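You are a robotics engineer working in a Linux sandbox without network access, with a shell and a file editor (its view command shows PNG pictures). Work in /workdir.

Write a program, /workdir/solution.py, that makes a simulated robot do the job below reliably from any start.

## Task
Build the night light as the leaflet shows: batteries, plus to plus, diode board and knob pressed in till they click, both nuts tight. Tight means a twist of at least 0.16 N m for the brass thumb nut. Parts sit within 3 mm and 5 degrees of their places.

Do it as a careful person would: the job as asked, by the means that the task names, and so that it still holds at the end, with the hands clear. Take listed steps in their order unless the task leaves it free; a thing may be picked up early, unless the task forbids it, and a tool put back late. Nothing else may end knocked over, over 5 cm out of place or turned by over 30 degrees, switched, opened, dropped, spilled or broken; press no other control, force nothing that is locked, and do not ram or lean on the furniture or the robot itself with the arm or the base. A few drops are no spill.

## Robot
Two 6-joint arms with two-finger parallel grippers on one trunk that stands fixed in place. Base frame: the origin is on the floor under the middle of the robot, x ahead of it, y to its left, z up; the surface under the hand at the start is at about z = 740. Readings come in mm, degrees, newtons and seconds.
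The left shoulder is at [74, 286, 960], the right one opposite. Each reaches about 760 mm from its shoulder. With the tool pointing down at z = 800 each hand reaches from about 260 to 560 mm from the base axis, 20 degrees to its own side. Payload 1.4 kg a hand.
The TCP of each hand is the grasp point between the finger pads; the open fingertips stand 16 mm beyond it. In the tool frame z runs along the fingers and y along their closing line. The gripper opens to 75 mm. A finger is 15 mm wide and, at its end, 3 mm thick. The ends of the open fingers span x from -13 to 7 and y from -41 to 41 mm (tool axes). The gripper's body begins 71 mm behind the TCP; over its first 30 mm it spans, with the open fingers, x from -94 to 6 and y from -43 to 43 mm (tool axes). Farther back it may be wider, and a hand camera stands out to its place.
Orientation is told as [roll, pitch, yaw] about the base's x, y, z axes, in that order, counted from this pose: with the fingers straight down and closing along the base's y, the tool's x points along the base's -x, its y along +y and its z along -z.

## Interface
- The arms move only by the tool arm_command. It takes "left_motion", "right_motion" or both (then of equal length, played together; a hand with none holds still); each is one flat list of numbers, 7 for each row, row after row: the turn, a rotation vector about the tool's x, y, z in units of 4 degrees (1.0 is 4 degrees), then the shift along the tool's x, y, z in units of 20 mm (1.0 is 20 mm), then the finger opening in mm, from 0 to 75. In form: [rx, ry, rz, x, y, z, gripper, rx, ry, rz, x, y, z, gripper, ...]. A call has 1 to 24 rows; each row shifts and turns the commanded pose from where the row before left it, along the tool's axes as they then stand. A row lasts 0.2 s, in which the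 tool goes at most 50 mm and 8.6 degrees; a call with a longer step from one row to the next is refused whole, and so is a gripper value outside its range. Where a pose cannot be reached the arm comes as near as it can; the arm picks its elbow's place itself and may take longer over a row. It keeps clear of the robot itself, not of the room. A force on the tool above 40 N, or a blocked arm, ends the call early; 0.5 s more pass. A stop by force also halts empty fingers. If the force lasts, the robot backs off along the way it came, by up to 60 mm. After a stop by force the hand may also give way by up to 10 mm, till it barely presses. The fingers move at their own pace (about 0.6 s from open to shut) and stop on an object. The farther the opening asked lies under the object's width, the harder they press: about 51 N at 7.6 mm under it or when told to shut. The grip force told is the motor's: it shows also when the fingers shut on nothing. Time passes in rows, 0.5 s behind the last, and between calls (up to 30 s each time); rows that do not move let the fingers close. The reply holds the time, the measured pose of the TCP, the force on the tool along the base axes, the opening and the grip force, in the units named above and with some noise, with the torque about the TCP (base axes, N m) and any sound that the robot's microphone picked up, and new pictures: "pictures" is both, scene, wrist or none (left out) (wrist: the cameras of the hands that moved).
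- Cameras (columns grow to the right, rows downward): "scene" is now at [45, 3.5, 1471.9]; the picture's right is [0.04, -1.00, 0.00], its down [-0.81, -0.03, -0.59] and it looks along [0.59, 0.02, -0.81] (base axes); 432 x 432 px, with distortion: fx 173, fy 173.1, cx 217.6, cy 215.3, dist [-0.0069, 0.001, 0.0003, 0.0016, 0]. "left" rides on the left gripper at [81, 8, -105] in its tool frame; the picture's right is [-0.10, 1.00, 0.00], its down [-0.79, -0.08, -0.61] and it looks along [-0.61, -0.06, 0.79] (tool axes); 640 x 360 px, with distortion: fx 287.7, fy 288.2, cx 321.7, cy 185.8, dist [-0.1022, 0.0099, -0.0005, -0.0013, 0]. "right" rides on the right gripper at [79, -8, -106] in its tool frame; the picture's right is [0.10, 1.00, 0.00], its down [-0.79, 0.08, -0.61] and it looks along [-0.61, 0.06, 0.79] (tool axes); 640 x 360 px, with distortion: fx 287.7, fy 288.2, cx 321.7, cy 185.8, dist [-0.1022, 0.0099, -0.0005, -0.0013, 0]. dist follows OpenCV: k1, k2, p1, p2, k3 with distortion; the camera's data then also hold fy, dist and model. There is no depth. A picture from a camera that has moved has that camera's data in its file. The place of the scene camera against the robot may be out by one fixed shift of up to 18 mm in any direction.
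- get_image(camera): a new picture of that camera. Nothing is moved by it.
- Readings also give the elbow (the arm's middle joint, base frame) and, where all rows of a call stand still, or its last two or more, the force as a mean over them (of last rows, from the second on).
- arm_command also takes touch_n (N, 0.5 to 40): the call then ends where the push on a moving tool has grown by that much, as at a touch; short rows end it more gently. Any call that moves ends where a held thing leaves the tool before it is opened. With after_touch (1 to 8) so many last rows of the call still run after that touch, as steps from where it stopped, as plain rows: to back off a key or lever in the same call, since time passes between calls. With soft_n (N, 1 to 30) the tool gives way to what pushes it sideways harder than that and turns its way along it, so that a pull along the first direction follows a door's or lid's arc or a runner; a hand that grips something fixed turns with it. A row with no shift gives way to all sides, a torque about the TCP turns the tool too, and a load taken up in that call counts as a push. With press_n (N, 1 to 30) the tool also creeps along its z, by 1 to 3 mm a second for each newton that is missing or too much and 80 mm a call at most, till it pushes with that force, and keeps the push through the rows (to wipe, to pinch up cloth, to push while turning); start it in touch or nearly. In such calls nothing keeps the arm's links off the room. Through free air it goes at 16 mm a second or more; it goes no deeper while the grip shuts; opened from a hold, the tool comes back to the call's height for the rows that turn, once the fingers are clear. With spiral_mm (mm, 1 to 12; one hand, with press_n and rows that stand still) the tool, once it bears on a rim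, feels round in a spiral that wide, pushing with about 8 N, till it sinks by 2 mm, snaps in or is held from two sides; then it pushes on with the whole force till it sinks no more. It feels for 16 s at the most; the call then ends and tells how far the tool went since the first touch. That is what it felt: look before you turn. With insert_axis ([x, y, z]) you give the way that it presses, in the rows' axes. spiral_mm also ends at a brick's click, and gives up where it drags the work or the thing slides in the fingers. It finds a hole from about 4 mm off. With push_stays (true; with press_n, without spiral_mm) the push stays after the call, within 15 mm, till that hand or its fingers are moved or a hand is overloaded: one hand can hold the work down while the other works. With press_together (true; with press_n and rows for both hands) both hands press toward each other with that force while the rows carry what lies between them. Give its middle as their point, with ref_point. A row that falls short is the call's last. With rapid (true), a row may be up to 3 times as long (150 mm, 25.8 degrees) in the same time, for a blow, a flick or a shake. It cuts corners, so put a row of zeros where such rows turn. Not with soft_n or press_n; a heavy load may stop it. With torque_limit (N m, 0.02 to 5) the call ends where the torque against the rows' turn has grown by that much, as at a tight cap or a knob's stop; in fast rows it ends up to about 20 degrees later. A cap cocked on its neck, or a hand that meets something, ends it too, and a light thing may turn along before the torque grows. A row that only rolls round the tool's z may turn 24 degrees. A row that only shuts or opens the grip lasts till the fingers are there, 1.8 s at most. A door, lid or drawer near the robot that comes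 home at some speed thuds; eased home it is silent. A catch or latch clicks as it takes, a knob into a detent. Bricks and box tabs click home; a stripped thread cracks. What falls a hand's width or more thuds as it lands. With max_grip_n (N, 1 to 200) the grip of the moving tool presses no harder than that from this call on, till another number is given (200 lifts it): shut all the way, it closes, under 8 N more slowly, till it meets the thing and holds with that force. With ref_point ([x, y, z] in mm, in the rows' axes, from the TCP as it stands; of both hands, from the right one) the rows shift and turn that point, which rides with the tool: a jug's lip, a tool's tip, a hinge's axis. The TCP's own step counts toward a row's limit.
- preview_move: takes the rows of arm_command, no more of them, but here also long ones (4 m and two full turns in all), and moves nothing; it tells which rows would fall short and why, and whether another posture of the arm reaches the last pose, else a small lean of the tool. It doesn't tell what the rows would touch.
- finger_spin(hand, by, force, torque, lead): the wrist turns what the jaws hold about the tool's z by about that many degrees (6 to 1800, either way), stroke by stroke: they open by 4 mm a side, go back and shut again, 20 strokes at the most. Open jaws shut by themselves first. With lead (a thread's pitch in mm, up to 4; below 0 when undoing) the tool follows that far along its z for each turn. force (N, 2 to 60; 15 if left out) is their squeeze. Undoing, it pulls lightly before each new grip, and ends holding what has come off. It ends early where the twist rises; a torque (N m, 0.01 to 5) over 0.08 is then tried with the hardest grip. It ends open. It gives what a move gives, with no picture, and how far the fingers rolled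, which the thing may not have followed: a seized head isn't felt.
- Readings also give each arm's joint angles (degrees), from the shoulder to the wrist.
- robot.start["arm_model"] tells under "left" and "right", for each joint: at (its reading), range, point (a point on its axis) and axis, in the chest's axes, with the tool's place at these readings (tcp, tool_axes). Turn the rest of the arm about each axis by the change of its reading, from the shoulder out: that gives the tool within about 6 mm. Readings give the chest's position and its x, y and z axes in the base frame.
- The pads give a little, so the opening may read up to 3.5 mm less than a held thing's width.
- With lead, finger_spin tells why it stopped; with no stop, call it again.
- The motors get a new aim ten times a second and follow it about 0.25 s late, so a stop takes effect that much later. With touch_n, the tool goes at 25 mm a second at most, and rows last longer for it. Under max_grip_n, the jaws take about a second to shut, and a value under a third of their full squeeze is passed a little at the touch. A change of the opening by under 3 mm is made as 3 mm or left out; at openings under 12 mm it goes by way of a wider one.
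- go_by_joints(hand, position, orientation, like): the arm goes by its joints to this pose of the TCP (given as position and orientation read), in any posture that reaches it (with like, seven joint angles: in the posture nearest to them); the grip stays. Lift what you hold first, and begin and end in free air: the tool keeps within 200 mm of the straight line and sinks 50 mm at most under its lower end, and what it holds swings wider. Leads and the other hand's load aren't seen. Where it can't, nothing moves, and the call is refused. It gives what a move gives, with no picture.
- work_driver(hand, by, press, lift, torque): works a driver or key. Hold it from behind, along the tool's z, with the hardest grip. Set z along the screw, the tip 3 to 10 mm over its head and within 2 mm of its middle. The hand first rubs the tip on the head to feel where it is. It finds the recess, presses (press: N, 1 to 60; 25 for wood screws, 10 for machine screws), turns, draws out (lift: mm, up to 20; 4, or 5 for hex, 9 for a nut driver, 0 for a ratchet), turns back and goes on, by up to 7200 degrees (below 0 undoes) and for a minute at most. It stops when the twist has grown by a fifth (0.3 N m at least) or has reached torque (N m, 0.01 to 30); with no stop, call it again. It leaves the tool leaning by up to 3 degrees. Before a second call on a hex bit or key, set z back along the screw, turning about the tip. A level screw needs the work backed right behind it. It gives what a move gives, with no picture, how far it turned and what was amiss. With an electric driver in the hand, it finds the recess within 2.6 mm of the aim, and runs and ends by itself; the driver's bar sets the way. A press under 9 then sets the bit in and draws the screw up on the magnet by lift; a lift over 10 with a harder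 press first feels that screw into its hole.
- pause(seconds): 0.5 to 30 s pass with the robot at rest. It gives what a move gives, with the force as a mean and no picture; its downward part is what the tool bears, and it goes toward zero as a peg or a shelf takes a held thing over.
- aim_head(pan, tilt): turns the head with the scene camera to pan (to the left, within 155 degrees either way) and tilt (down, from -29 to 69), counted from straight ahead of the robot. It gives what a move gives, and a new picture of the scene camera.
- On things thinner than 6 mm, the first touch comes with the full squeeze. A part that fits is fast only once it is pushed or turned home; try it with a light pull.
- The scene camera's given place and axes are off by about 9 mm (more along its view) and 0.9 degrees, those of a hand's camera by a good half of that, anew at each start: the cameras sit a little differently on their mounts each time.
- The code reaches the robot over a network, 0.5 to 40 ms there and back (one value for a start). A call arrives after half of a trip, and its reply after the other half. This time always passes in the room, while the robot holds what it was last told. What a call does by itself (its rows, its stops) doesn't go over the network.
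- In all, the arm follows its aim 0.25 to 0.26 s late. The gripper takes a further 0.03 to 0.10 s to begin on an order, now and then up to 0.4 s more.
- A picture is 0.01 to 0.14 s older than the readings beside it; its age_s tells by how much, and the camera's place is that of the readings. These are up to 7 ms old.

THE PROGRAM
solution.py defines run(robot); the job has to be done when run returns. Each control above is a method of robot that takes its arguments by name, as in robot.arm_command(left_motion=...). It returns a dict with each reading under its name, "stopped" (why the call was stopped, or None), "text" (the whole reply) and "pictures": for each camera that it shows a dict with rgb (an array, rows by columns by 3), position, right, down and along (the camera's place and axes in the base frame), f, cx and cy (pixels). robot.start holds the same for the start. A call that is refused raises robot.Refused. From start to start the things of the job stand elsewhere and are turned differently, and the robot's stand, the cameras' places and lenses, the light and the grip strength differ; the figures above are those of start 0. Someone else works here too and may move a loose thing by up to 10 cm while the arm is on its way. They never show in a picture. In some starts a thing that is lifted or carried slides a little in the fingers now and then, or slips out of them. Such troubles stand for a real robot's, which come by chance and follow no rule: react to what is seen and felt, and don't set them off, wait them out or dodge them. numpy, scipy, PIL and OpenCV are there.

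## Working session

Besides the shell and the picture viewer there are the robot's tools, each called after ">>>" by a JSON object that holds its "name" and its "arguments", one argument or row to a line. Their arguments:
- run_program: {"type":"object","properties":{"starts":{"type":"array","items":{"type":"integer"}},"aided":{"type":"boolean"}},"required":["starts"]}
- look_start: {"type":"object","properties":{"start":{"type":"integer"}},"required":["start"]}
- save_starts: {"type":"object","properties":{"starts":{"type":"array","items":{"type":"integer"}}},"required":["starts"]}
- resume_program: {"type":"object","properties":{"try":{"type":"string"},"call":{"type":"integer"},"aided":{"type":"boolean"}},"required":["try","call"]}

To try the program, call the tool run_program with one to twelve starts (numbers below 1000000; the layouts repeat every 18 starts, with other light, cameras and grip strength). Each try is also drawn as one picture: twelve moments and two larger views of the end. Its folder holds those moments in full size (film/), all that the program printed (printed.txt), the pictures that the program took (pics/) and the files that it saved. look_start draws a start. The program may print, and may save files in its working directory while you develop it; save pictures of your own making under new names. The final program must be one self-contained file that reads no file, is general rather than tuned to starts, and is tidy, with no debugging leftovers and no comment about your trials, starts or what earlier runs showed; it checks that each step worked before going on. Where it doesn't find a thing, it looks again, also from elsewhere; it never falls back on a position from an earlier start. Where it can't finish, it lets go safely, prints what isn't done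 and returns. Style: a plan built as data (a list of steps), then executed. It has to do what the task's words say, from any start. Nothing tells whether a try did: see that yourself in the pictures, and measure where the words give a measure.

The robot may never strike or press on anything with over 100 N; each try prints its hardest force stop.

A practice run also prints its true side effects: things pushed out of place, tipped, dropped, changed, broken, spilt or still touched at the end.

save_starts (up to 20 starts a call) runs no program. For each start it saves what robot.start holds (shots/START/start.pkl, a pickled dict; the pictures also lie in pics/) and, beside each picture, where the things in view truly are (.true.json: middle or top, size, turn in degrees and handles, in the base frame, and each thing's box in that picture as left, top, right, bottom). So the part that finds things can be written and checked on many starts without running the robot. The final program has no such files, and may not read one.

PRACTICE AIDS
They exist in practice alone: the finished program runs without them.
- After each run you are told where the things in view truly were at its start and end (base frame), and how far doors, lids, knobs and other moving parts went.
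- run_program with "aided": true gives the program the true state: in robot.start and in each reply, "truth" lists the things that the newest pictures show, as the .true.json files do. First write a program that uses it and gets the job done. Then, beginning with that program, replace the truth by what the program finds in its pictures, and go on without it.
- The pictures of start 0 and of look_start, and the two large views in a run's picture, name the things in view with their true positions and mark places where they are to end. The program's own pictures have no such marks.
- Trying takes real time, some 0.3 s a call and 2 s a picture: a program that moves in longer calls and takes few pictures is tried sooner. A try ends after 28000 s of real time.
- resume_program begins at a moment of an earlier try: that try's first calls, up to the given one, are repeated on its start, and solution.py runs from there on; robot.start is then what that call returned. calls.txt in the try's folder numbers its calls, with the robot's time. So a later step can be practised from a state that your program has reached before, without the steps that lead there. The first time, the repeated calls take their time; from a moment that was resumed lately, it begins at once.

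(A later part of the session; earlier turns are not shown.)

```bash
cd /workdir; cat src/m8_job.py src/m9_plan.py src/z_debug.py
```

```text
# --------------------------------------------------------------- the bench

UP = np.array([0.0, 0.0, 1.0])
ON_TABLE = np.array([1, 1, 0.03, 0.01, 0.01, 0.5])


class Seat:
    """Where a part belongs on the base.

    It may be turned by any of the turns. It meets its guides at the given points of its own,
    drop millimetres above its place. It is on them once the force has sunk it by the catch.
    """

    def __init__(self, place, turns, drop, guides, catch=3.0, force=4.0):
        self.places, self.guides = [place @ rz(turn) for turn in turns], np.array(guides, float)
        self.drop, self.catch, self.force = drop, catch, force


class Bench:
    """The robot, what it believes about the things on the table, and its basic skills."""

    def __init__(self, robot):
        self.robot, self.belief = robot, Belief()
        self.arms = [Arm(robot, self.belief, side) for side in ("left", "right")]
        kinds = (BASE, PANE_BOARD, FRAME_BOARD, TOP, WALNUT_FRAME, WHITE_FRAME, ORANGE_PANE, GREEN_PANE, BLUE_PANE,
                 DIODE, BATTERY, BATTERY, NUT, NUT, KNOB, WALL)
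        self.things = [Thing(self.belief, kind) for kind in kinds]
        self.base, self.edge = self.things[0], None

    def all_of(self, *kinds):
        return [thing for thing in self.things if thing.kind in kinds]

    def fitted(self):
        return [thing for thing in self.things if thing.holder is self.base]

    # ---- looking

    def view(self, arm):
        if not arm.reply.get("pictures", {}).get(arm.side):
            arm.reply["pictures"] = self.robot.get_image(camera=arm.side)["pictures"]
        return View(arm, arm.reply["pictures"][arm.side], self.things)

    def track(self, view, thing, *args, **options):  # dbg
        seen = view.track(thing, *args, **options)  # dbg
        note(f"    [{self.robot.n}] {thing.name} {seen} {view.last}")  # dbg
        return seen  # dbg

    def look_at_base(self, arm):
        """Updates the base, the parts on it and the part in the hand."""
        view = self.view(arm)
        if self.base is not arm.load and self.track(view, self.base, ON_TABLE * 8) is False:
            raise Trouble("the base is not where it was", self.base)
        for diode in self.all_of(DIODE):
            if diode.holder is self.base and diode.known:
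                view.track(diode, least=0.7)
        if arm.load:
            self.look_at_load(arm, view)

    def look_at_load(self, arm, view, first=False):
        if self.track(view, arm.load, (5, 0.5, 5, 2, 8, 2), arm.pose @ pose(TIP), 0.5, not first) is False:
            raise Trouble(f"the {arm.load.name} does not sit in the hand as it should", arm.load)

    # ---- moving

    def travel(self, arm, goal, **options):
        """Goes to a tool pose through free air, with the other hand out of the way."""
        for other in self.arms:
            if other is not arm and not other.parked:
                self.park(other)
        if arm.adrift:
            arm.anchor()
        if arm.room(goal) < 0:
            raise Trouble(f"the {arm.side} arm does not reach that far")
        arm.parked = False
        arm.follow(route(arm, joints_for(arm.sign, goal), self.things), **options)

    def park(self, arm):
        if arm.adrift:
            arm.anchor()
        arm.follow(route(arm, joints_for(arm.sign, at(270, arm.sign * 420, 950, arm.sign * 30) @ DOWN), self.things))
        arm.parked = True

    def gaze(self, arm, target, distance, turn=0):
        """A tool pose from which the camera sees a point from about so far, or None."""
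        outward = target - shoulder(arm.sign)
        heading = np.arctan2(outward[1], outward[0]) / RAD
        for lean, swing in itertools.product((0, 12, 24, 36), (0, 25, -25)):
            T = rz(heading) @ ry(-lean) @ rz(turn + swing) @ DOWN
            T = shifted(T, target - moved(T @ arm.eye, unit((0, -0.3, 1)) * distance))
            if arm.room(T) > 5 and clearance(T, hand_spheres(75), self.things)[0] > 20:
                return T
        return None

    def spots(self, part):
        """Poses in which a part could be laid down with room around it."""
        height = TABLE_Z - part.kind.solids[:, 0, 2].min()
        yaws = (0, 7, 15) if part.kind.spins == 2 else range(0, 360, 30)
        yaws = range(0, 360, 60) if part.kind.spins == 2 else yaws
        spots = np.array([at(x, y, height, yaw) for x in np.arange(self.edge + 25, 540, 25)
                          for y in range(-450, 451, 30) for yaw in yaws])
        corners = np.array(list(itertools.product(*np.array([part.kind.solids[:, 0].min(0), part.kind.solids[:, 1].max(0)]).T)))
        spots = spots[(spots[:, 0, :3] @ corners.T + spots[:, 0, 3:]).min(1) > self.edge + 12]
        others = [thing for thing in self.things if thing is not part]
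        spheres = load_spheres(part.kind, np.eye(4), 25)
        spots = spots[clearance(spots, spheres, others, table=False) > 18]
        if part.kind in LAYERS:
            board = self.all_of(FRAME_BOARD)[0]
            rails = np.array([board.pose @ at(0, y, RAIL_TOP, yaw) for y in range(-90, 91, 10) for yaw in (0, 180)])
            spots = np.r_[spots, rails[clearance(rails, spheres, [t for t in others if t is not board], table=False) > 14]]
        return spots

    # ---- taking and leaving

    def steer(self, arm, points, targets, joints, tolerance, tries=8):
        """Nudges the wrist till points of the tool lie over their targets. Both are functions of the belief."""
        for _ in range(tries):
            change, miss = arm.correction(points(), targets(), joints)
            if miss < tolerance:
                break
            arm.nudge(change * (0, 0, 0, 1, 1, 1))
        note(f"    steer {_} miss {miss:.2f} {change}")  # dbg
        return _ > 0

    def take(self, part, move):
        """Grips a part and lifts it."""
        arm, grasp = move.arm, move.grasp

        def above(distance):
            return approach(part.pose, grasp, grasp.tool, [distance])[0]
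        opening = min(grasp.width + 2 * move.gap, 75)
        self.travel(arm, above(45 if arm.room(above(45)) > 3 else 28), grip=max(opening, 45), picture=True)
        for distance in (18, 0):
            view = self.view(arm)
            before = part.pose
            if not self.track(view, part, (8, 8, 2, 3, 3, 5)):
                raise Trouble(f"the {part.name} is not where it was", part)
            if np.linalg.norm(before[:3, 3] - part.position) > 15:
                raise Trouble(f"the {part.name} has been moved")
            if distance == 0:
                tip = moved(grasp.tool, [TIP])
                self.steer(arm, lambda: moved(arm.pose, [TIP]), lambda: moved(part.pose, tip + grasp.away * distance_to(arm, part, grasp)),
                           (3, 4), 0.35 * move.gap, 3)
            arm.glide(above(distance), step=6, grip=opening, picture=distance > 0)
        for _ in range(2):
            if abs(distance_to(arm, part, grasp)) > 1.2:
                arm.glide(above(0))
        note("    grasp err", to_twist(inverse(above(0)) @ arm.pose))  # dbg
        arm.shut(12 if abs(grasp.lean) > 4 and grasp.width < 6 else 200)
        if abs(arm.opening - grasp.width + 1) > 3 + abs(grasp.lean) / 5:
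            raise Trouble(f"the fingers have not closed on the {part.name}", part)
        self.attach(arm, part, grasp)
        arm.glide(shifted(arm.pose, part.pose[:3, :3] @ grasp.away * 26), step=7, picture=True)
        if grasp.lean:
            arm.shut(200)
        self.look_at_load(arm, self.view(arm), first=True)
        note("    in hand", to_twist(part.local @ grasp.square), arm.opening, arm.reply[arm.side + "_ft_force"])  # dbg

    def attach(self, arm, part, grasp):
        """The pads centre the part and square it up; along the pads it stays as it lay."""
        tip = pose(TIP)
        slip = to_twist(inverse(arm.pose @ tip) @ part.pose @ grasp.tool @ tip)
        round_one = part.kind.spins == 2
        held = arm.pose @ tip @ from_twist(slip * (1, 0, 1, 0.3, 1, 0)) @ inverse(grasp.square @ tip)
        sigma = (0.8, 0.35, 0.6, 1.2 + abs(grasp.lean) / 3, 1.2, 0.1 if round_one else 0.7)
        part.put(held, sigma, arm, arm.pose @ tip)
        arm.load, arm.grasp = part, grasp

    def tool_for(self, arm, goal, height=0.0):
        return shifted(goal, UP * height) @ inverse(arm.load.local)

    def let_go(self, arm, place, sigma, holder=None, gap=4.0):
        """Opens the fingers and draws back from a part that now stands at the given place."""
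        part, grasp = arm.load, arm.grasp
        arm.play([arm.resting()] * 2)
        arm.set_grip(grasp.width + 2 * gap)
        arm.load = None
        part.put(place, sigma, holder)
        away = place[:3, :3] @ grasp.away
        arm.glide(shifted(arm.pose, away * 26), step=7, picture=True)

    def lay_down(self, arm, goal):
        """Sets the held part down on the table."""
        part = arm.load
        self.travel(arm, self.tool_for(arm, goal, 22), picture=True)
        self.look_at_load(arm, self.view(arm))
        arm.glide(self.tool_for(arm, goal, 6), step=6)
        arm.glide(self.tool_for(arm, goal, -4), step=4, learn=False)
        place = at(*part.position[:2], goal[2, 3], yaw_of(part.pose))
        self.let_go(arm, place, ON_TABLE * 2 + (0, 0, 0.3, 0, 0, 0), gap=6)
        self.track(self.view(arm), part, ON_TABLE * 8)

    def carry(self, part, goals, lift=28, extra=0):
        """Takes a part in a grip that serves one of the goals, by way of other spots if need be."""
        for _ in range(3):
            move = Planner(self.arms, part, self.things).plan(goals(), lift, extra, lambda: self.spots(part))
            note(f"  {part.name}: {move.arm.side} cost {move.cost:.1f} final {move.final} gap {move.gap} tool {to_twist(move.grasp.tool @ DOWN)} goal {to_twist(move.goal)}")  # dbg
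            self.take(part, move)
            if move.final:
                return move
            self.lay_down(move.arm, move.goal)
        raise Trouble(f"the {part.name} cannot be brought within reach")

    # ---- seating

    def offset(self, part, place):
        """How far a part is from its place on the base, in the base's axes."""
        local = inverse(self.base.pose) @ part.pose
        return local[:3, 3] - place[:3, 3]

    def land(self, arm, seat, place):
        """Lowers the held part onto its guides till it has sunk between them."""
        part = arm.load

        def height():
            return self.offset(part, place)[2] - seat.drop

        def points():
            return moved(part.pose, seat.guides)

        def hover(gap):
            joints = joints_for(arm.sign, self.tool_for(arm, self.base.pose @ place, seat.drop))
            return joints - (0, gap / lever(), 0, 0, 0, 0)

        def lever():
            return RAD * (np.linalg.norm((part.position - shoulder(arm.sign))[:2]) - 20)
        self.travel(arm, self.tool_for(arm, self.base.pose @ place, seat.drop + 18), picture=True)
        self.look_at_base(arm)
        for attempt, aside in enumerate([(0, 0), (0, 0), (0.8, 0), (-0.8, 0), (0, 0.7), (0, -0.7), (0, 0), (1.6, 0), (-1.6, 0)]):
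            def targets():
                return moved(self.base.pose @ at(*aside, seat.drop) @ place, seat.guides)
            for _ in range(3):
                arm.glide(chain(arm.sign, hover(4.5))[0], step=5)
                if 2.5 < height() < 8 and arm.correction(points(), targets(), (1, 3, 4, 5))[1] < 3.5:
                    break
            for _ in range(3):
                self.look_at_base(arm)
                if not self.steer(arm, points, targets, (1, 3, 4, 5), 0.5 if _ else 0.3):
                    break
            note("    hover", self.offset(part, place), height())  # dbg
            rest = arm.resting()
            sink = np.array([0, arm.friction[1] + (height() + 4) / lever(), 0, 0, 0, 0])
            arm.play([rest + sink * share for share in (0.6, 0.75, 0.9, 1, 1)])
            note("    sunk", self.offset(part, place), height(), arm.reply[arm.side + "_ft_force"])  # dbg
            for size in (1.6, 2.4):
                if height() > -seat.catch:
                    self.rub(arm, points().mean(0), seat.force, size)
                    note("    rubbed", self.offset(part, place), height(), arm.reply[arm.side + "_ft_force"])  # dbg
            self.base.loosen(ON_TABLE * 0.3)
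            arm.strain(0.1)
            note("    landed", attempt, self.offset(part, place), height(), truth(self, arm, part))  # dbg
            if height() < -seat.catch:
                return
            arm.glide(shifted(arm.pose, UP * 9), step=5, learn=False)
        raise Trouble(f"the {part.name} does not find its way into its place")

    def rub(self, arm, point, force, size):
        """Bears down on a point and works the wrist round, by size times its friction."""
        middle = arm.resting() + arm.bearing(arm.joints, point, -UP * force) + arm.friction * (0, 1, 0, 0, 0, 0)
        angles = np.arange(12) * np.pi / 3
        ways = np.c_[np.zeros((12, 3)), np.cos(angles), np.sin(angles), np.cos(1.5 * angles)]
        arm.play([middle, *(middle + arm.friction * ways * size), middle, middle])

    def lower(self, arm, place):
        """Slides the held part down its guides."""
        for _ in range(4):
            height = self.offset(arm.load, place)[2]
            if height < 1.5:
                break
            arm.glide(self.tool_for(arm, self.base.pose @ place, max(height - 22, -3)), step=4, learn=False)
            note("    lowered", self.offset(arm.load, place), arm.reply[arm.side + "_ft_force"])  # dbg

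    def press(self, arm, point, forces):
        """Bears down on a point with growing force till it clicks. Tells whether it did."""
        arm.heard = ""
        for force in forces:
            push = arm.bearing(arm.joints, point, -UP * force)
            lead = arm.friction * np.clip(push / 1.5, -1, 1)
            start, end = arm.command, arm.resting() + push + lead * (0, 1, 0, 0, 0, 0)
            arm.play([*np.linspace(start, end, 4)[1:], end])
            note("    press", force, arm.reply[arm.side + "_ft_force"], arm.pose[:3, 3], sounds(arm))  # dbg
            if "snap" in arm.heard:
                break
        arm.play([*np.linspace(arm.command, arm.resting(), 3)[1:]])
        arm.strain(0.25)
        self.base.loosen(ON_TABLE * 0.7)
        return "snap" in arm.heard


def distance_to(arm, part, grasp):
    """How far the fingertips still are from a grasp, along its way in."""
    return (moved(inverse(part.pose) @ arm.pose, TIP) - moved(grasp.tool, TIP)) @ grasp.away


# ------------------------------------------------------------------- steps

ANY_TURN = range(0, 360, 30)
POSTS = [(-POST_X, 0, 0), (POST_X, 0, 0)]


def fetch(bench, part, seat, extra=0):
    """Takes a part in a grip that serves its seat. Gives the arm and the place chosen."""
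    def goals():
        return np.array([bench.base.pose @ place for place in seat.places])
    move = bench.carry(part, goals, seat.drop + 18, extra)
    return move.arm, min(seat.places, key=lambda place: abs(bench.base.pose @ place - move.goal).sum())


def leave(bench, arm, place, gap=4.0):
    """Lets go of a seated part and looks at it."""
    part = arm.load
    bench.let_go(arm, bench.base.pose @ place, (0.4, 0.4, 0.4, 0.4, 0.3, 0.3), bench.base, gap)
    bench.base.loosen(ON_TABLE * 0.5)
    if part.kind in LAYERS:
        bench.base.kind, part.known = STAGES[LAYERS.index(part.kind) + 1], False
    bench.look_at_base(arm)
    if part.known:
        bench.track(bench.view(arm), part, (4, 2, 6, 5, 8, 3), bench.base.pose @ place)
    note("  left", bench.offset(part, place), tilt_of(part.local), truth(bench, arm, part))  # dbg


def stack(bench, part, seat):
    arm, place = fetch(bench, part, seat)
    bench.land(arm, seat, place)
    bench.lower(arm, place)
    leave(bench, arm, place)


def click_in(bench, part, seat):
    arm, place = fetch(bench, part, seat)
    bench.land(arm, seat, place)
    bench.press(arm, moved(bench.base.pose @ place, (0, 0, 0)), (4, 8, 12, 17, 22, 28))
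    bench.look_at_base(arm)
    note("  pressed", bench.offset(part, place), truth(bench, arm, part))  # dbg
    leave(bench, arm, place, 2 if part.kind is BATTERY else 4)


def seat_of_pane(y):
    return Seat(at(SLOT_X, y, DECK + 3 * LAYER - 18), (0,), 18, [(-39, 0, 0), (39, 0, 0)])


def seat_of_layer(count, turns, top=POST_TOP):
    return Seat(at(z=DECK + count * LAYER), turns, top - DECK - count * LAYER, POSTS, top - POST_TOP + 3)


def seat_of_battery(y):
    return Seat(at(CLIP_X, y, CLIP_FLOOR + 7), (0,), 10.3, [(-25, 0, -7), (25, 0, -7)], 1.8)


def seat_of_nut(x):
    return Seat(at(x, 0, DECK + 3 * LAYER), ANY_TURN, POST_TOP - DECK - 3 * LAYER, [(0, 0, 0)], -0.5, 2)


DIODE_SEAT = Seat(at(SLOT_X, 0, DECK), (0, 180), 8.5, [(-35, 0, 0), (35, 0, 0)], force=6)
KNOB_SEAT = Seat(at(SHAFT_X, 0, 45.5), ANY_TURN, 9.5, [(0, 0, 0)])


# ---- development only
import pickle as _pickle, traceback as _tb, re as _re, sys as _sys
np.set_printoptions(precision=2, suppress=True, linewidth=200)
_notes = open('notes.txt', 'w')
def note(*a): print(*a, file=_notes, flush=True)
_FULL = {'base': 'night light base', 'white frame': 'white acrylic frame', 'top plate': 'slotted top plate', 'knob': 'dimmer knob', 'battery': 'blue battery', 'nut': 'brass thumb nut', 'orange pane': 'orange acrylic pane', 'green pane': 'green acrylic pane', 'blue pane': 'blue acrylic pane'}
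def truth(b, a, part):
    if not b.robot.truth: return ''
    if not a.reply.get('pictures'): a.play([a.command], picture=True)
    T = b.robot.truth
    c = [t for t in T if t['name'] == _FULL.get(part.name, part.name)]; B = b.robot.true_base
    if not c or B is None: return ''
    t = min(c, key=lambda t: np.linalg.norm(np.array(t['centre']) - part.position))
    return f"TRUE {moved(inverse(at(*B['centre'][:2], 743, B['yaw'])), t['centre'])} yaw {wrapped(t['yaw'] - B['yaw'])} tilt {t['tilt']} base {B['centre']} {B['yaw']}"
def sounds(a): return [l for l in a.reply['text'].split('\n') if not _re.match(r'(left|right|time|chest|head)', l)]
def snapshot(b, name):
    arms = [{k: v for k, v in a.__dict__.items() if k not in ('robot', 'belief', 'reply', 'load', 'heard')} for a in b.arms]
    things = [(t.local, t.known, None if t.holder is None else (b.things + b.arms).index(t.holder)) for t in b.things]
    for a in arms: a['grasp'] = a['grasp'] and a['grasp'].__dict__
    _pickle.dump((b.belief.P, arms, things, {k: v for k, v in b.__dict__.items() if k in ('edge',)}), open(f'snap{b.robot.n + b.robot.first}.pkl', 'wb')); note('SNAP', b.robot.n + b.robot.first, name, max(a.reply['time_s'] for a in b.arms))
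def restore(robot, path):
    P, arms, things, rest = _pickle.load(open(path, 'rb')); robot.first = int(path.split('snap')[-1][:-4]); st = robot.start
    robot.start = dict(st, pictures={s: dict(position=[0, 0, 0], right=[1, 0, 0], down=[0, 1, 0], along=[0, 0, 1]) for s in ('left', 'right')}); b = Bench(robot); b.belief.P[:] = P; b.__dict__.update(rest)
    for a, d in zip(b.arms, arms):
        a.__dict__.update(d); a.reply = dict(st, pictures={})
        if a.grasp: g = Grasp((0, 0, 0), 0, 0, 0); g.__dict__.update(a.grasp); a.grasp = g
    for t, (l, k, h) in zip(b.things, things):
        t.local, t.known, t.holder = l, k, None if h is None else (b.things + b.arms)[h]
        if t.holder in b.arms: t.holder.load = t
        if t.holder is b.base and t.kind in LAYERS: t.known = False
    b.base.kind = STAGES[sum(t.holder is b.base and t.kind in LAYERS for t in b.things)]
    return b
class Recorder:
    def __init__(s, robot):
        s._r, s.start, s.Refused, s.log, s.truth, s.n, s.first, s.true_base = robot, robot.start, robot.Refused, [], [], 0, 0, None
        s._note('start', {}, robot.start)
    def _note(s, name, kw, r):
        c = {k: v for k, v in r.items() if k != 'pictures'}
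        c['pictures'] = {k: dict(p, rgb=cv2.imencode('.png', p['rgb'], [cv2.IMWRITE_PNG_COMPRESSION, 1])[1].tobytes()) for k, p in (r.get('pictures') or {}).items()}
        s.log.append((name, kw, c)); s.n = len(s.log) - 1
        if r.get('truth'):
            s.truth = r['truth']; s.true_base = ([t for t in s.truth if t['name'] == 'night light base'] or [s.true_base])[0]
    def __getattr__(s, name):
        def call(**kw):
            try: r = getattr(s._r, name)(**kw)
            except s.Refused as e:
                s.log.append((name, kw, str(e))); s.n += 1; raise
            s._note(name, kw, r); return r
        return call
_run = run
def run(robot):
    rec = Recorder(robot)
    try: _run(rec)
    except Exception: note(_tb.format_exc()); print('EXC', _tb.format_exc()[-300:])
    finally: _pickle.dump(rec.log, open('log.pkl', 'wb'))
```

```bash
cd /workdir; cat tools/core.py tools/mk.sh tools/t_common.py tools/t5.py tools/t6.py tools/ov.py tools/lay.py tools/pics.py tools/d2.py
```

```text
import glob,pickle,sys,time,json
sys.path.insert(0,'/workdir/tools')
for _f in sorted(glob.glob('/workdir/src/m[0-9]*.py')): exec(compile(open(_f).read(),_f,'exec'))
np.set_printoptions(precision=2,suppress=True,linewidth=200)
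def save(fn,rgb): cv2.imwrite(fn,np.ascontiguousarray(rgb[...,::-1]))
def grid(ims,cols):
    h=max(i.shape[0] for i in ims); w=max(i.shape[1] for i in ims); M=np.zeros(((len(ims)+cols-1)//cols*h,cols*w,3),np.uint8)
    for k,i in enumerate(ims): M[(k//cols)*h:(k//cols)*h+i.shape[0],(k%cols)*w:(k%cols)*w+i.shape[1]]=i
    return M
def overlay(v,things,s=2,crop=None,size=None):
    o=cv2.resize(v.rgb,None,fx=s,fy=s,interpolation=cv2.INTER_CUBIC); U=[]
    for t in things:
        rel=inverse(v.source.camera)@t.pose; e=v.visible_edges(t,rel)
        if len(e)==0: continue
        px,n=v.outline(e,rel,0); tg,st=v.snap(px,n,e[:,9:],2); ok=(st>1.5)&(abs(((tg-px)*n).sum(1))<.8); U.append(px)
        for u,k in zip(px,ok): cv2.circle(o,(int((u[0]+.5)*s),int((u[1]+.5)*s)),1 if s>1.6 else 0,(0,255,0) if k else (255,0,0),-1)
    if size and U:
        c=(np.concatenate(U).min(0)+np.concatenate(U).max(0))/2*s; x0=int(np.clip(c[0]-size[0]/2,0,o.shape[1]-size[0])); y0=int(np.clip(c[1]-size[1]/2,0,o.shape[0]-size[1])); o=o[y0:y0+size[1],x0:x0+size[0]]
    if crop: o=o[int(crop[1]*s):int(crop[3]*s),int(crop[0]*s):int(crop[2]*s)]
    return np.ascontiguousarray(o)
KINDS={'night light base':BASE,'walnut frame':WALNUT_FRAME,'white acrylic frame':WHITE_FRAME,'slotted top plate':TOP,'diode board':DIODE,'dimmer knob':KNOB,'blue battery':BATTERY,'brass thumb nut':NUT,'orange acrylic pane':ORANGE_PANE,'green acrylic pane':GREEN_PANE,'blue acrylic pane':BLUE_PANE}
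def truth_pose(t):
    c=t['centre']; n=t['name']
    if n=='night light base': return at(c[0],c[1],743,t['yaw'])
    return at(c[0],c[1],c[2]-(0 if n=='blue battery' else t['size'][2]/2),t['yaw'])
class EndOfLog(BaseException): pass
class Replay:
    class Refused(Exception): pass
    def __init__(s,d,stop=None):
        s.log=pickle.load(open(d+'/log.pkl','rb')); s.n=0; s.stop=stop; s.start=s.get(0)
    def get(s,i):
        r=s.log[i][2]
        if isinstance(r,str): raise s.Refused(r)
        return dict(r,pictures={k:dict(p,rgb=cv2.imdecode(np.frombuffer(p['rgb'],np.uint8),1)) for k,p in r['pictures'].items()})
    def __getattr__(s,name):
        def call(**kw):
            s.n+=1
            if s.n>=len(s.log) or (s.stop and s.n>s.stop): raise EndOfLog()
            if s.log[s.n][0]!=name: print('DIVERGED',s.n,name,s.log[s.n][0]); raise EndOfLog()
            return s.get(s.n)
        return call
def replay_to(d,stop,hook=None):
    """run the run's own solution.py against its log up to a call; returns its globals and the locals of its frames"""
    d=glob.glob('/workdir/runs/'+d+'*')[0]; G={'__name__':'sol'}; src=open(d+'/solution.py').read().split('# ---- development only')[0]; exec(compile(src,'sol','exec'),G)
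    if hook: hook(G)
    R=Replay(d,stop); import io,contextlib; loc={}
    try:
        with contextlib.redirect_stdout(io.StringIO()): G['run'](R)
    except EndOfLog:
        tb=sys.exc_info()[2]
        while tb:
            for k,v in tb.tb_frame.f_locals.items(): loc.setdefault(k,v)
            tb=tb.tb_next
    return G,loc,R
def free_fit(v,thing,sig=(3,3,3,2,2,2)):
    """pose in camera, from this picture alone"""
    B=v.source.belief; P=B.P.copy(); thing.belief.P[thing.slot,thing.slot]+=np.diag(np.array(sig,float)**2); f=v.fit(thing); B.P[:]=P; return f
class Cam:
    def __init__(s,d): s.lens=d['lens']; s.camera=inverse(d['rel'])
def mkview(d):
    v=View(Cam(d),d['im'],[]); v.free=np.unpackbits(d['free']).reshape(360,640); return v
def rect(v,T,z,xr,yr,s):
    X,Y=np.meshgrid(np.arange(xr[0],xr[1],1/s),np.arange(yr[1],yr[0],-1/s)); P=moved(T,np.stack([X,Y,X*0+z],-1)); px=v.pixels(P)
    o=sample(v.rgb,px,cv2.INTER_CUBIC).astype(np.float32); o[sample(v.free,px)==0]=np.nan; return o
def ticks(o,xr,yr,s,d=10):
    o=np.ascontiguousarray(o)
    for x in range(int(xr[0]),int(xr[1]),d): p=int((x-xr[0])*s); cv2.line(o,(p,0),(p,6),(255,0,0)); cv2.putText(o,str(x),(p-10,16),0,.35,(255,255,0))
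    for y in range(int(yr[0]),int(yr[1]),d): p=int((yr[1]-y)*s); cv2.line(o,(0,p),(6,p),(255,0,0)); cv2.putText(o,str(y),(8,p+4),0,.35,(255,255,0))
    return o
#!/bin/bash
# mk.sh test.py start  -> test build
cd /workdir; (cat src/m[1-9]*.py tools/t_common.py; python3 -c "
import sys; sys.path.insert(0,'tools')
from lay import layout
print('LAYS=',{s:[{k:t[k] for k in ('name','centre','size','yaw','tilt')} for t in layout(s)] for s in ($2,)})"; echo "def my_layout(robot):
    B=[t for t in robot.start['truth'] if t['name']=='night light base'][0]['centre']
    return min(LAYS.values(),key=lambda l:np.abs(np.array(l[0]['centre'])-B).sum())"; cat $1 src/z_debug.py) > solution.py; python3 -m py_compile solution.py


# ---- test helpers (aided)
NAMES={'night light base':BASE,'walnut frame':WALNUT_FRAME,'white acrylic frame':WHITE_FRAME,'slotted top plate':TOP,'diode board':DIODE,'dimmer knob':KNOB,'blue battery':BATTERY,'brass thumb nut':NUT,'orange acrylic pane':ORANGE_PANE,'green acrylic pane':GREEN_PANE,'blue acrylic pane':BLUE_PANE,
 'pane parts board':PANE_BOARD,'frame parts board':FRAME_BOARD}
def truth_pose(t):
    c=t['centre']; n=t['name']
    if n=='night light base': return at(c[0],c[1],743,t['yaw'])
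    return at(c[0],c[1],c[2]-(0 if n=='blue battery' else t['size'][2]/2),t['yaw'])
def setup(robot,lay):
    b=Bench(robot)
    for t in lay:
        if t['name'] in NAMES:
            x=[x for x in b.all_of(NAMES[t['name']]) if not x.known][0]; T=truth_pose(t); tl=t.get('tilt',0) if x.kind is not BATTERY else 0
            if tl>8 and 'frame' in x.name:
                fb=[u for u in lay if u['name']=='frame parts board'][0]; T=at(*t['centre'],t['yaw']); s=np.sign((np.array(fb['centre'])-T[:3,3])@T[:3,1]); T=T@rx(s*tl)@at(z=-5); tl=3
            x.put(T,[1.5,1.5,.7,.3+tl,.3+tl,1] if x.kind is not BASE else [1,1,.3,.05,.05,.5])
    b.edge=b.all_of(PANE_BOARD)[0].position[0]-188 if b.all_of(PANE_BOARD)[0].known else 315
    b.all_of(WALL)[0].put(at(b.edge+440,0,740),np.zeros(6))
    return b
def calibrate(b,a):
    for k,(dist,turn) in enumerate(((280,0),(220,70),(200,-70),(170,-20))):
        T=b.gaze(a,b.base.position,dist,turn)
        if T is None: continue
        b.travel(a,T,picture=True,grip=75 if k!=1 else 32); v=b.view(a)
        if k<3: v.track(Fingers(a)); v.draw_mask()
        v.track(b.base)
    print(a.side,a.errors[:19])
import os
def attempt(b,f,*a):
    note('==',f.__name__,getattr(a[0],'name',''))
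    try: f(b,*a)
    except Trouble as e:
        note('TROUBLE',e); print('TROUBLE',e); raise
    snapshot(b,f.__name__)
def pane(b,part,seat):
    arm,place=fetch(b,part,seat); b.land(arm,seat,place); b.lower(arm,place); leave(b,arm,place)
def run(robot):
    st=int(os.getcwd().split('start')[-1]); b=setup(robot,my_layout(robot)); L,R=b.arms
    for a in b.arms: a.parked=True
    L.anchor(); R.anchor()
    try:
        if st in (17,71):
            b.park(L); calibrate(b,R); b.arms=[R]; bs=b.all_of(BATTERY)
            attempt(b,click_in,bs[1],seat_of_battery(11.5)); attempt(b,click_in,bs[0],seat_of_battery(-11.5))
        elif st in (35,53):
            calibrate(b,L); calibrate(b,R)
            attempt(b,stack,b.all_of(WALNUT_FRAME)[0],seat_of_layer(0,(0,180))); attempt(b,stack,b.all_of(WHITE_FRAME)[0],seat_of_layer(1,(0,180)))
            attempt(b,stack,b.all_of(TOP)[0],seat_of_layer(2,(0,),SHAFT_TOP))
            attempt(b,pane,b.all_of(ORANGE_PANE)[0],seat_of_pane(-16))
        else:
            calibrate(b,R); b.arms=[R]; goal=at(320,0,743,-90); m=b.carry(b.base,lambda:goal[None]); b.lay_down(m.arm,goal); note(truth(b,L,b.base),to_twist(b.base.pose))
    except Trouble as e: note('END',e)
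def run(robot):
    b=restore(robot,'/workdir/runs/022_start53/snap108.pkl'); nut=b.all_of(NUT)[0]; seat=seat_of_nut(104)
    arm,place=fetch(b,nut,seat); place=at(104,0,44.55)
    def axis(): return b.base.pose@place
    def tool(yaw,h): return axis()@at(0,0,h+4,yaw)@DOWN@pose(-TIP)
    ys=np.arange(0,720,5); good=arm.room(np.array([tool(y,3) for y in ys]))>8
    runs=[list(g) for k,g in itertools.groupby(range(len(ys)),key=lambda i:good[i]) if k]; best=max(runs,key=len); lo,hi=ys[best[0]],ys[best[-1]]; note('range',lo,hi)
    p2=inverse(b.base.pose)@tool(hi,0)@nut.local; p2=at(104,0,44.55,yaw_of(p2))
    b.land(arm,seat,p2); snapshot(b,'landed')
    def stroke(a,z,h,force,step=8,**o):
        path=np.array([joints_for(arm.sign,tool(y,h)) for y in np.linspace(a,z,int(abs(z-a)/step)+2)[1:]])
        ex=np.array([arm.bearing(q,axis()[:3,3],-UP*force) for q in path])
        t=arm.reply['time_s']; arm.follow(path,extra=ex,learn=False,picture=force>0,**o)
        if force: note(f' stroke {a:.0f}->{z:.0f} dt {arm.reply["time_s"]-t:.1f}',to_twist(inverse(axis())@arm.pose@DOWN),'lag',(arm.command-arm.motors)[5].round(1),arm.reply[arm.side+'_ft_force'],arm.reply[arm.side+'_torque'],arm.opening,truth(b,arm,nut),sounds(arm))
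    def pull():
        z=arm.pose[2,3]; arm.play([arm.resting()+arm.bearing(arm.joints,axis()[:3,3],UP*3.5)-arm.friction*(0,1,0,0,0,0)]*3,picture=True); note(' pull',arm.pose[2,3]-z,arm.reply[arm.side+'_ft_force'],truth(b,arm,nut)[:40])
    h=6.5
    stroke(hi,lo,h-.5,2.5,step=12,rapid=True); pull(); arm.load=None
    for n,f in enumerate([20]*12+[30,40,200]):
        h=max(h-(hi-lo)/360,0)
        arm.play([arm.resting()]*2,grip=42)
        stroke(lo,hi,h,0,step=22,rapid=True)
        arm.play([arm.resting()]*6,grip=0,max_grip_n=f); note(' shut',n,arm.opening,arm.reply[arm.side+'_grip_force'],arm.reply['time_s'],b.robot.n)
        if n==8: snapshot(b,'near')
        stroke(hi,lo,h-.3,1,step=16,rapid=True)
    arm.play([arm.resting()]*2,grip=42)
# ov.py run scale WxH cols stop... : overlay of load (+base) as believed after that call
from core import *
def TR(b,a,p):
    if b.robot.log[1][2].get('truth',1) and 'truth' in b.robot.start and not a.reply.get('pictures'): a.play([a.command],picture=True)
    return ''
def hook(G): G['note']=lambda *a:None; G['truth']=TR; G['snapshot']=lambda *a:None; G['sounds']=lambda *a:''
import os; d=glob.glob('/workdir/runs/'+sys.argv[1]+'*')[0]; os.chdir(d); ims=[]; sc=float(sys.argv[2]); size=[int(x) for x in sys.argv[3].split('x')]
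for stop in map(int,sys.argv[5:]):
    G,loc,R=replay_to(sys.argv[1],stop,hook); b=loc.get('b') or loc.get('bench')
    pics=R.get(stop)['pictures']; side=[s for s in pics if s!='scene'][0]; a=[a for a in b.arms if a.side==side][0]; v=G['View'](a,pics[side],b.things)
    v.rgb=(255*(v.rgb/255.)**.75).astype(np.uint8)
    o=overlay(v,[t for t in (a.load,b.base,loc.get('part')) if t is not None],sc); cx,cy=320*sc,150*sc
    x0=int(max(cx-size[0]/2,0)); y0=int(max(cy-size[1]/2,0)); o=np.ascontiguousarray(o[y0:y0+size[1],x0:x0+size[0]]); cv2.putText(o,str(stop),(2,12),0,.5,(255,0,0),1); ims.append(o)
save('/workdir/view/a.png',grid(ims,int(sys.argv[4])))
import json,glob,pickle,sys
def layout(s):
    return json.load(open(f'/workdir/shots/{s%18}/pics/000_scene.true.json'))['things']
SH={'night light base':'B','walnut frame':'Wa','white acrylic frame':'Wh','slotted top plate':'T','diode board':'D','dimmer knob':'K','blue battery':'b','brass thumb nut':'n','pane parts board':'PB','frame parts board':'FB'}
if __name__=='__main__':
  for s in range(18):
    st=pickle.load(open(f'/workdir/shots/{s}/start.pkl','rb'))
    print(s,' '.join(f"{SH[t['name']]}({t['centre'][0]:.0f},{t['centre'][1]:.0f}"+(f",{t['yaw']:.0f}" if SH[t['name']] not in 'Kn' else '')+(f",t{t['tilt']}" if t['tilt']>1 else '')+')' for t in layout(s) if t['name'] in SH))
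  print([k for k in st], st['chest position'], st['chest axes'])
# pics.py run cols scale crop(x0,y0,x1,y1|-) idx...   montage of logged pictures by call index
from core import *
R=Replay(glob.glob('/workdir/runs/'+sys.argv[1]+'*')[0]); cols=int(sys.argv[2]); sc=float(sys.argv[3]); crop=[0,0,640,360] if sys.argv[4]=='-' else [int(x) for x in sys.argv[4].split(',')]
have=[i for i,l in enumerate(R.log) if not isinstance(l[2],str) and l[2]['pictures']]; out=[]
for a in sys.argv[5:]:
    idx=[i for i in have if int(a.split(':')[0])<=i<=int(a.split(':')[1])] if ':' in a else [min(have,key=lambda i:abs(i-int(a)))]
    for i in idx:
        for k,p in R.get(i)['pictures'].items():
            o=cv2.resize(p['rgb'][crop[1]:crop[3],crop[0]:crop[2]],None,fx=sc,fy=sc,interpolation=cv2.INTER_CUBIC if sc>1 else cv2.INTER_AREA)
            o=(255*(o/255.)**.8).astype(np.uint8); cv2.putText(o,f'{i}{k[0]}',(2,12),0,.45,(255,0,0),1); out.append(o)
save('/workdir/view/a.png',grid(out,cols))
from core import *
def TR(b,a,p):
    if b.robot.log[1][2].get('truth',1) and 'truth' in b.robot.start and not a.reply.get('pictures'): a.play([a.command],picture=True)
    return ''
import os
def hook(G):
    G['note']=lambda *a:None; G['truth']=TR; G['snapshot']=lambda *a:None; G['sounds']=lambda *a:''
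    old=G['View'].accept
    def acc(s,t,f):
        def st():
            rel,A=s.relation(t); C=A[:3]@s.source.belief.P@A[:3].T; los=inverse(rel)[:3,3]; d=np.linalg.norm(los); return d,np.sqrt(los@C@los)/d
        a=st(); old(s,t,f); b=st()
        if t.name in NAMES: print(s.source.robot.n,t.name,'dist %.1f+-%.2f -> %.1f+-%.2f'%(*a,*b),'pos',t.pose[:3,3],'mount',s.source.errors[10:13],'lens',s.source.lens,file=sys.stderr)
    G['View'].accept=acc
NAMES=sys.argv[3].split(',')
os.chdir(glob.glob('/workdir/runs/'+sys.argv[1]+'*')[0]); replay_to(sys.argv[1],int(sys.argv[2]),hook)
```

```bash
cd /workdir; ls runs; cat runs/023_start53/notes.txt | cut -c1-260 | head -60; echo ------; cat runs/022_start53/notes.txt | cut -c1-220 | head -120
```

```text
002_start1
003_start2
004_start2
005_start8
006_start12
006_start17
006_start2
007_start17
008_start17
009_start7
010_start7
011_start2
012_start17
013_start17
014_start5
015_start11
016_start17
016_start35
017_start17
017_start35
017_start53
017_start71
018_start17
018_start35
018_start53
018_start71
019_start53
020_start53
021_start17
021_start35
021_start71
022_start17
022_start35
022_start53
023_start53
  nut: right cost 0.0 final True gap 8.0 tool [ -1.3    0.75  20.3    0.    -0.   150.  ] goal [263.23  12.03 787.84   0.06   0.06 167.04]
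    [2] nut True 1.00/72/1.7 slip 0
    [3] nut True 0.97/70/1.8 slip 0
    steer 0 miss 2.26 [ 0.    0.    0.   -0.5  -0.01  0.  ]
    grasp err [ 0.78  0.36  0.02  0.07  0.36 -0.24]
    [7] nut True 0.83/40/3.0 slip 0
    in hand [-1.12  0.5   0.06  2.11 -0.16  0.01] 22.5 [-0.5, 0.4, -2.5]
range 140 365
    [9] base True 1.00/223/3.2 slip 0
    [9] nut True 0.88/42/1.0 slip 1
    [12] base True 0.99/256/2.5 slip 0
    [12] nut True 0.78/38/2.6 slip 0
    steer 3 miss 0.24 [ 0.    0.42  0.    0.05 -0.02  0.  ]
    [16] base True 0.99/254/1.7 slip 0
    [16] nut True 0.75/36/2.5 slip 0
    steer 1 miss 0.43 [ 0.    0.33  0.    0.04 -0.13 -0.  ]
    [18] base True 0.99/255/1.1 slip 0
    [18] nut True 0.78/38/2.5 slip 0
    steer 0 miss 0.35 [ 0.    0.32  0.    0.04 -0.09  0.  ]
    hover [-0.49 -1.01  9.49] 2.0371450418492714
    sunk [-0.8  -0.86  9.26] 1.8067847192889985 [-1.6, -0.5, 0.5]
    rubbed [-0.81 -0.86  9.16] 1.713706434546566 [-0.8, -2.5, 0.4]
    rubbed [-0.93 -0.89  9.27] 1.820277191904438 [-1.0, -1.6, 0.4]
    landed 0 [-0.93 -0.89  9.27] 1.820277191904438 TRUE [101.86  -1.11  62.  ] yaw -145.0 tilt 8 base [366.0, -11.0, 769.0] 167.0
    [26] base True 1.00/265/0.9 slip 0
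    [26] nut True 0.74/37/2.9 slip 0
    steer 7 miss 0.92 [ 0.    1.28  0.   -0.13 -0.23 -0.01]
    [35] base True 0.98/254/2.0 slip 0
    [35] nut True 0.72/36/2.8 slip 0
    steer 3 miss 0.40 [0.   1.35 0.   0.07 0.08 0.01]
    [39] base True 0.99/259/0.8 slip 0
    [39] nut True 0.74/37/2.9 slip 0
    steer 3 miss 0.47 [ 0.    1.34  0.    0.   -0.15 -0.  ]
    hover [-1.13 -3.5  15.78] 8.328115426305544
    sunk [-0.59 -0.65  9.59] 2.137619718135852 [0.0, -2.5, 1.6]
    rubbed [-0.58 -0.52  9.46] 2.014937822588763 [0.6, -0.5, 0.9]
    rubbed [-0.37 -0.57  9.47] 2.0192280854843148 [0.0, -2.2, 0.9]
    landed 1 [-0.37 -0.57  9.47] 2.0192280854843148 TRUE [102.61   0.08  62.  ] yaw -145.0 tilt 8 base [366.0, -11.0, 769.0] 167.0
    [49] base True 0.99/272/0.6 slip 0
    [49] nut True 0.76/38/2.9 slip 0
    steer 7 miss 0.81 [ 0.    1.04  0.    0.03 -0.25 -0.  ]
    [58] base True 0.99/255/1.4 slip 0
    [58] nut True 0.71/35/2.7 slip 0
    steer 7 miss 0.56 [ 0.    1.12  0.    0.01 -0.18 -0.  ]
    [67] base True 1.00/257/0.8 slip 0
    [67] nut True 0.76/38/2.8 slip 0
    steer 0 miss 0.12 [ 0.    1.13  0.    0.02 -0.02  0.  ]
    hover [ 0.13 -3.13 14.36] 6.913911820914791
    sunk [ 0.61 -1.32 10.  ] 2.5548153276058656 [0.0, -2.0, 1.2]
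    rubbed [ 0.7  -1.28  9.85] 2.3991932349595118 [-0.3, -0.6, 0.2]
    rubbed [ 0.73 -1.25  9.69] 2.242042337426142 [-1.1, -1.1, 0.0]
    landed 2 [ 0.73 -1.25  9.69] 2.242042337426142 TRUE [102.61   0.08  62.  ] yaw -145.0 tilt 7 base [366.0, -11.0, 769.0] 167.0
    [75] base True 1.00/271/0.7 slip 0
    [75] nut True 0.74/37/2.9 slip 0
    steer 7 miss 10.48 [ 0.    1.06  0.    2.35 -0.03  0.15]
    [84] base True 1.00/276/1.0 slip 0
    [84] nut True 0.66/33/3.0 slip 0
    steer 7 miss 21.00 [0.   0.91 0.   4.72 0.2  0.31]
    [93] base True 0.99/273/0.9 slip 0
    [93] nut True 0.80/40/3.1 slip 0
------
== stack walnut frame
  walnut frame: left cost 1.4 final True gap 8.0 tool [ 53.5   0.   18.3   0.   -0.  180. ] goal [366.9  -10.53 757.53   0.03   0.03 167.26]
    [14] walnut frame True 0.84/245/2.2 slip 0
    [15] walnut frame True 0.83/257/2.1 slip 0
    steer 2 miss 1.83 [0.   0.   0.   0.42 0.11 0.  ]
    grasp err [ 0.46  0.17  0.82 -0.02 -0.05  0.02]
    [22] walnut frame True 0.91/198/0.7 slip 0
    in hand [-1.16 -0.07 -0.62 -0.5  -0.18  0.23] 56.9 [1.3, -0.8, -2.9]
    [24] base True 0.97/182/1.3 slip 0
    [24] walnut frame True 0.82/179/0.3 slip 0
    [26] base True 0.95/157/1.3 slip 0
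    [26] walnut frame True 0.80/176/0.3 slip 0
    steer 3 miss 0.20 [ 0.    0.95  0.   -0.03  0.05 -0.  ]
    [30] base True 0.95/158/1.7 slip 0
    [30] walnut frame True 0.78/171/0.5 slip 0
    steer 4 miss 0.21 [ 0.    0.88  0.   -0.03  0.05 -0.01]
    [35] base True 0.94/162/1.3 slip 0
    [35] walnut frame True 0.78/171/0.3 slip 0
    steer 3 miss 0.43 [ 0.    0.86  0.   -0.04  0.1   0.06]
    hover [-1.66  1.49 43.7 ] 6.2484314043882705
    sunk [ 0.63  0.09 36.36] -1.0924637730854556 [-2.9, 1.6, 1.3]
    rubbed [ 2.62 -0.89 28.1 ] -9.35115040369772 [0.7, -0.3, 1.0]
    landed 0 [ 2.62 -0.89 28.1 ] -9.35115040369772 TRUE [ 0.22 -0.97 48.  ] yaw 0.0 tilt 1 base [366.0, -11.0, 769.0] 167.0
    lowered [0.6  0.43 8.95] [-0.8, -1.4, 1.5]
    lowered [0.67 0.62 0.68] [-0.5, -0.5, 4.5]
    [46] base True 0.96/169/1.7 slip 0
    [46] walnut frame False None
  left [ 0. -0.  0.] 1.7075472925031877e-06 TRUE [-0.97 -0.22 20.  ] yaw 1.0 tilt 0 base [366.0, -11.0, 769.0] 167.0
SNAP 46 stack 91.8
== stack white frame
  white frame: left cost 1.4 final True gap 8.0 tool [ 53.5   0.   18.3   0.   -0.  180. ] goal [365.24 -10.7  767.55   0.03   0.03 167.2 ]
    [47] white frame True 0.99/240/2.1 slip 0
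    [48] white frame True 0.94/222/1.4 slip 0
    steer 0 miss 1.44 [ 0.    0.    0.    0.3  -0.14  0.  ]
    grasp err [-1.04 -1.   -0.4   0.1   0.14 -0.08]
    [52] white frame True 0.79/123/0.8 slip 0
    in hand [ 0.91  0.05  0.62 -0.33 -0.67 -0.41] 56.9 [-0.4, -0.5, -2.3]
    [53] base True 0.91/105/0.9 slip 0
    [53] white frame True 0.92/152/0.8 slip 0
    [56] base True 0.83/93/1.1 slip 0
    [56] white frame True 0.97/161/0.9 slip 0
    steer 7 miss 0.58 [ 0.    0.74  0.   -0.03 -0.17 -0.  ]
    [65] base True 0.81/85/1.1 slip 0
    [65] white frame True 0.97/161/0.8 slip 0
    steer 4 miss 0.44 [ 0.    0.74  0.   -0.04  0.11 -0.05]
    [70] base True 0.86/89/1.6 slip 0
    [70] white frame True 0.96/158/1.0 slip 0
    steer 7 miss 1.00 [ 0.    0.72  0.   -0.18 -0.08 -0.09]
    hover [-1.28  0.85 32.89] 5.436603934778418
    sunk [ 0.74 -0.35 26.65] -0.798078613823467 [-0.2, 0.4, 0.5]
    rubbed [ 2.06 -1.36 19.02] -8.431803151212879 [-0.4, -1.3, 1.1]
    landed 0 [ 2.06 -1.36 19.02] -8.431803151212879 TRUE [ 0.  0. 47.] yaw 0.0 tilt 1 base [366.0, -11.0, 769.0] 167.0
    lowered [ 0.39 -0.36  2.43] [-1.1, -0.6, 1.1]
    lowered [0.38 0.44 1.42] [0.2, -0.5, 5.0]
    lowered [0.45 0.56 1.42] [0.8, -0.1, 6.4]
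    lowered [0.23 0.11 1.42] [-0.6, -1.3, 6.5]
    [88] base True 0.90/169/1.4 slip 0
    [88] white frame True 0.87/186/0.5 slip 1
  left [-0.24 -0.57  3.12] 1.7494780512474255 TRUE [-0.97 -0.22 30.  ] yaw 0.0 tilt 0 base [366.0, -11.0, 769.0] 167.0
SNAP 88 stack 147.5
== stack top plate
  top plate: left cost 1.9 final True gap 8.0 tool [ 53.5   0.   18.3   0.   -0.  180. ] goal [364.7  -11.2  777.62   0.05   0.05 167.08]
    [89] top plate True 1.00/380/2.2 slip 0
    [90] top plate True 0.90/319/1.6 slip 0
    steer 0 miss 1.81 [ 0.    0.    0.    0.32 -0.36  0.  ]
    grasp err [-0.75  0.87  0.26 -0.01  0.12 -0.14]
    [94] top plate True 0.71/203/0.9 slip 0
    in hand [ 0.4  -0.13  0.27 -0.53 -0.27  0.45] 57.2 [-0.3, 0.2, -3.3]
    [95] base True 0.95/74/1.2 slip 0
    [95] top plate True 0.94/263/0.6 slip 0
    [97] base True 0.89/50/1.0 slip 0
    [97] top plate True 0.98/275/0.6 slip 0
    steer 3 miss 0.25 [ 0.    0.92  0.    0.05 -0.04  0.01]
    [101] base True 0.92/47/0.7 slip 0
    [101] top plate True 0.98/276/0.7 slip 0
    steer 0 miss 0.42 [ 0.    0.93  0.    0.08 -0.01  0.06]
    hover [-2.41  1.55 27.24] 6.787505176579998
    sunk [-0.09  0.25 19.8 ] -0.6526773950787401 [0.2, 0.8, -0.1]
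    rubbed [ 1.71 -0.9  11.44] -9.01077278296043 [-0.5, 0.3, 0.3]
    landed 0 [ 1.71 -0.9  11.44] -9.01077278296043 TRUE [ 0.22 -0.97 51.  ] yaw 0.0 tilt 1 base [366.0, -11.0, 769.0] 167.0
    lowered [-0.22  0.45  0.4 ] [0.5, -0.7, 4.2]
    [108] base True 0.92/175/1.3 slip 0
    [108] top plate True 0.99/342/0.7 slip 0
  left [-0.14 -0.11  0.26] 0.21664176650033903 TRUE [-0.97 -0.22 40.  ] yaw 0.0 tilt 0 base [366.0, -11.0, 769.0] 167.0
SNAP 108 stack 182.6
== pane orange pane
  orange pane: right cost 0.0 final True gap 8.0 tool [ -1.5   0.   58.3   0.   -0.  180. ] goal [329.17  13.25 769.78   0.06   0.06 167.04]
    [111] orange pane True 0.88/28/0.8 slip 0
    [112] orange pane True 0.84/26/1.1 slip 0
    steer 1 miss 0.86 [ 0.    0.    0.   -0.19 -0.04  0.  ]
    grasp err [-1.2   0.21 -0.19  0.02 -0.16 -0.01]
    [118] orange pane True 1.00/14/0.6 slip 0
    in hand [ 1.05 -0.16  0.03 -0.23  0.38  0.13] 3.2 [-0.5, 0.1, -2.4]
    [120] base True 1.00/165/1.0 slip 0
    [120] orange pane True 1.00/14/0.8 slip 0
    [122] base True 1.00/151/1.2 slip 0
    [122] orange pane True 0.93/13/1.3 slip 0
    steer 5 miss 0.19 [ 0.    0.97  0.   -0.02  0.04  0.  ]
    [128] base True 1.00/150/1.3 slip 0
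    [128] orange pane True 0.93/13/1.4 slip 0
    steer 3 miss 0.45 [ 0.    0.96  0.    0.01 -0.11 -0.04]
    [132] base True 1.00/146/1.5 slip 0
    [132] orange pane True 1.00/14/1.2 slip 0
    steer 1 miss 0.45 [0.   0.92 0.   0.03 0.11 0.02]
    hover [-1.18 -2.57 24.36] 6.362972170770448
    sunk [ 1.2   0.29 15.16] -2.8377434994641106 [-1.8, -1.1, 0.8]
    rubbed [1.15 0.84 4.55] -13.453611658830752 [-1.3, -0.6, 0.4]
    landed 0 [1.15 0.84 4.55] -13.453611658830752 TRUE [ 38.53 -15.74  59.  ] yaw 0.0 tilt 1 base [366.0, -11.0, 769.0] 167.0
    lowered [0.31 0.06 1.5 ] [2.9, 4.7, 2.3]
    lowered [0.51 0.07 1.09] [1.9, 3.1, 5.1]
    lowered [0.7  0.16 0.8 ] [0.6, 0.0, 6.2]
    [142] base True 1.00/140/1.2 slip 0
    [142] orange pane True 1.00/24/0.8 slip 0
  left [-0.2  -0.05 -0.01] 0.06537394641838236 TRUE [ 39.5  -15.51  56.  ] yaw 0.0 tilt 0 base [366.0, -11.0, 769.0] 167.0
SNAP 142 pane 233.6
```

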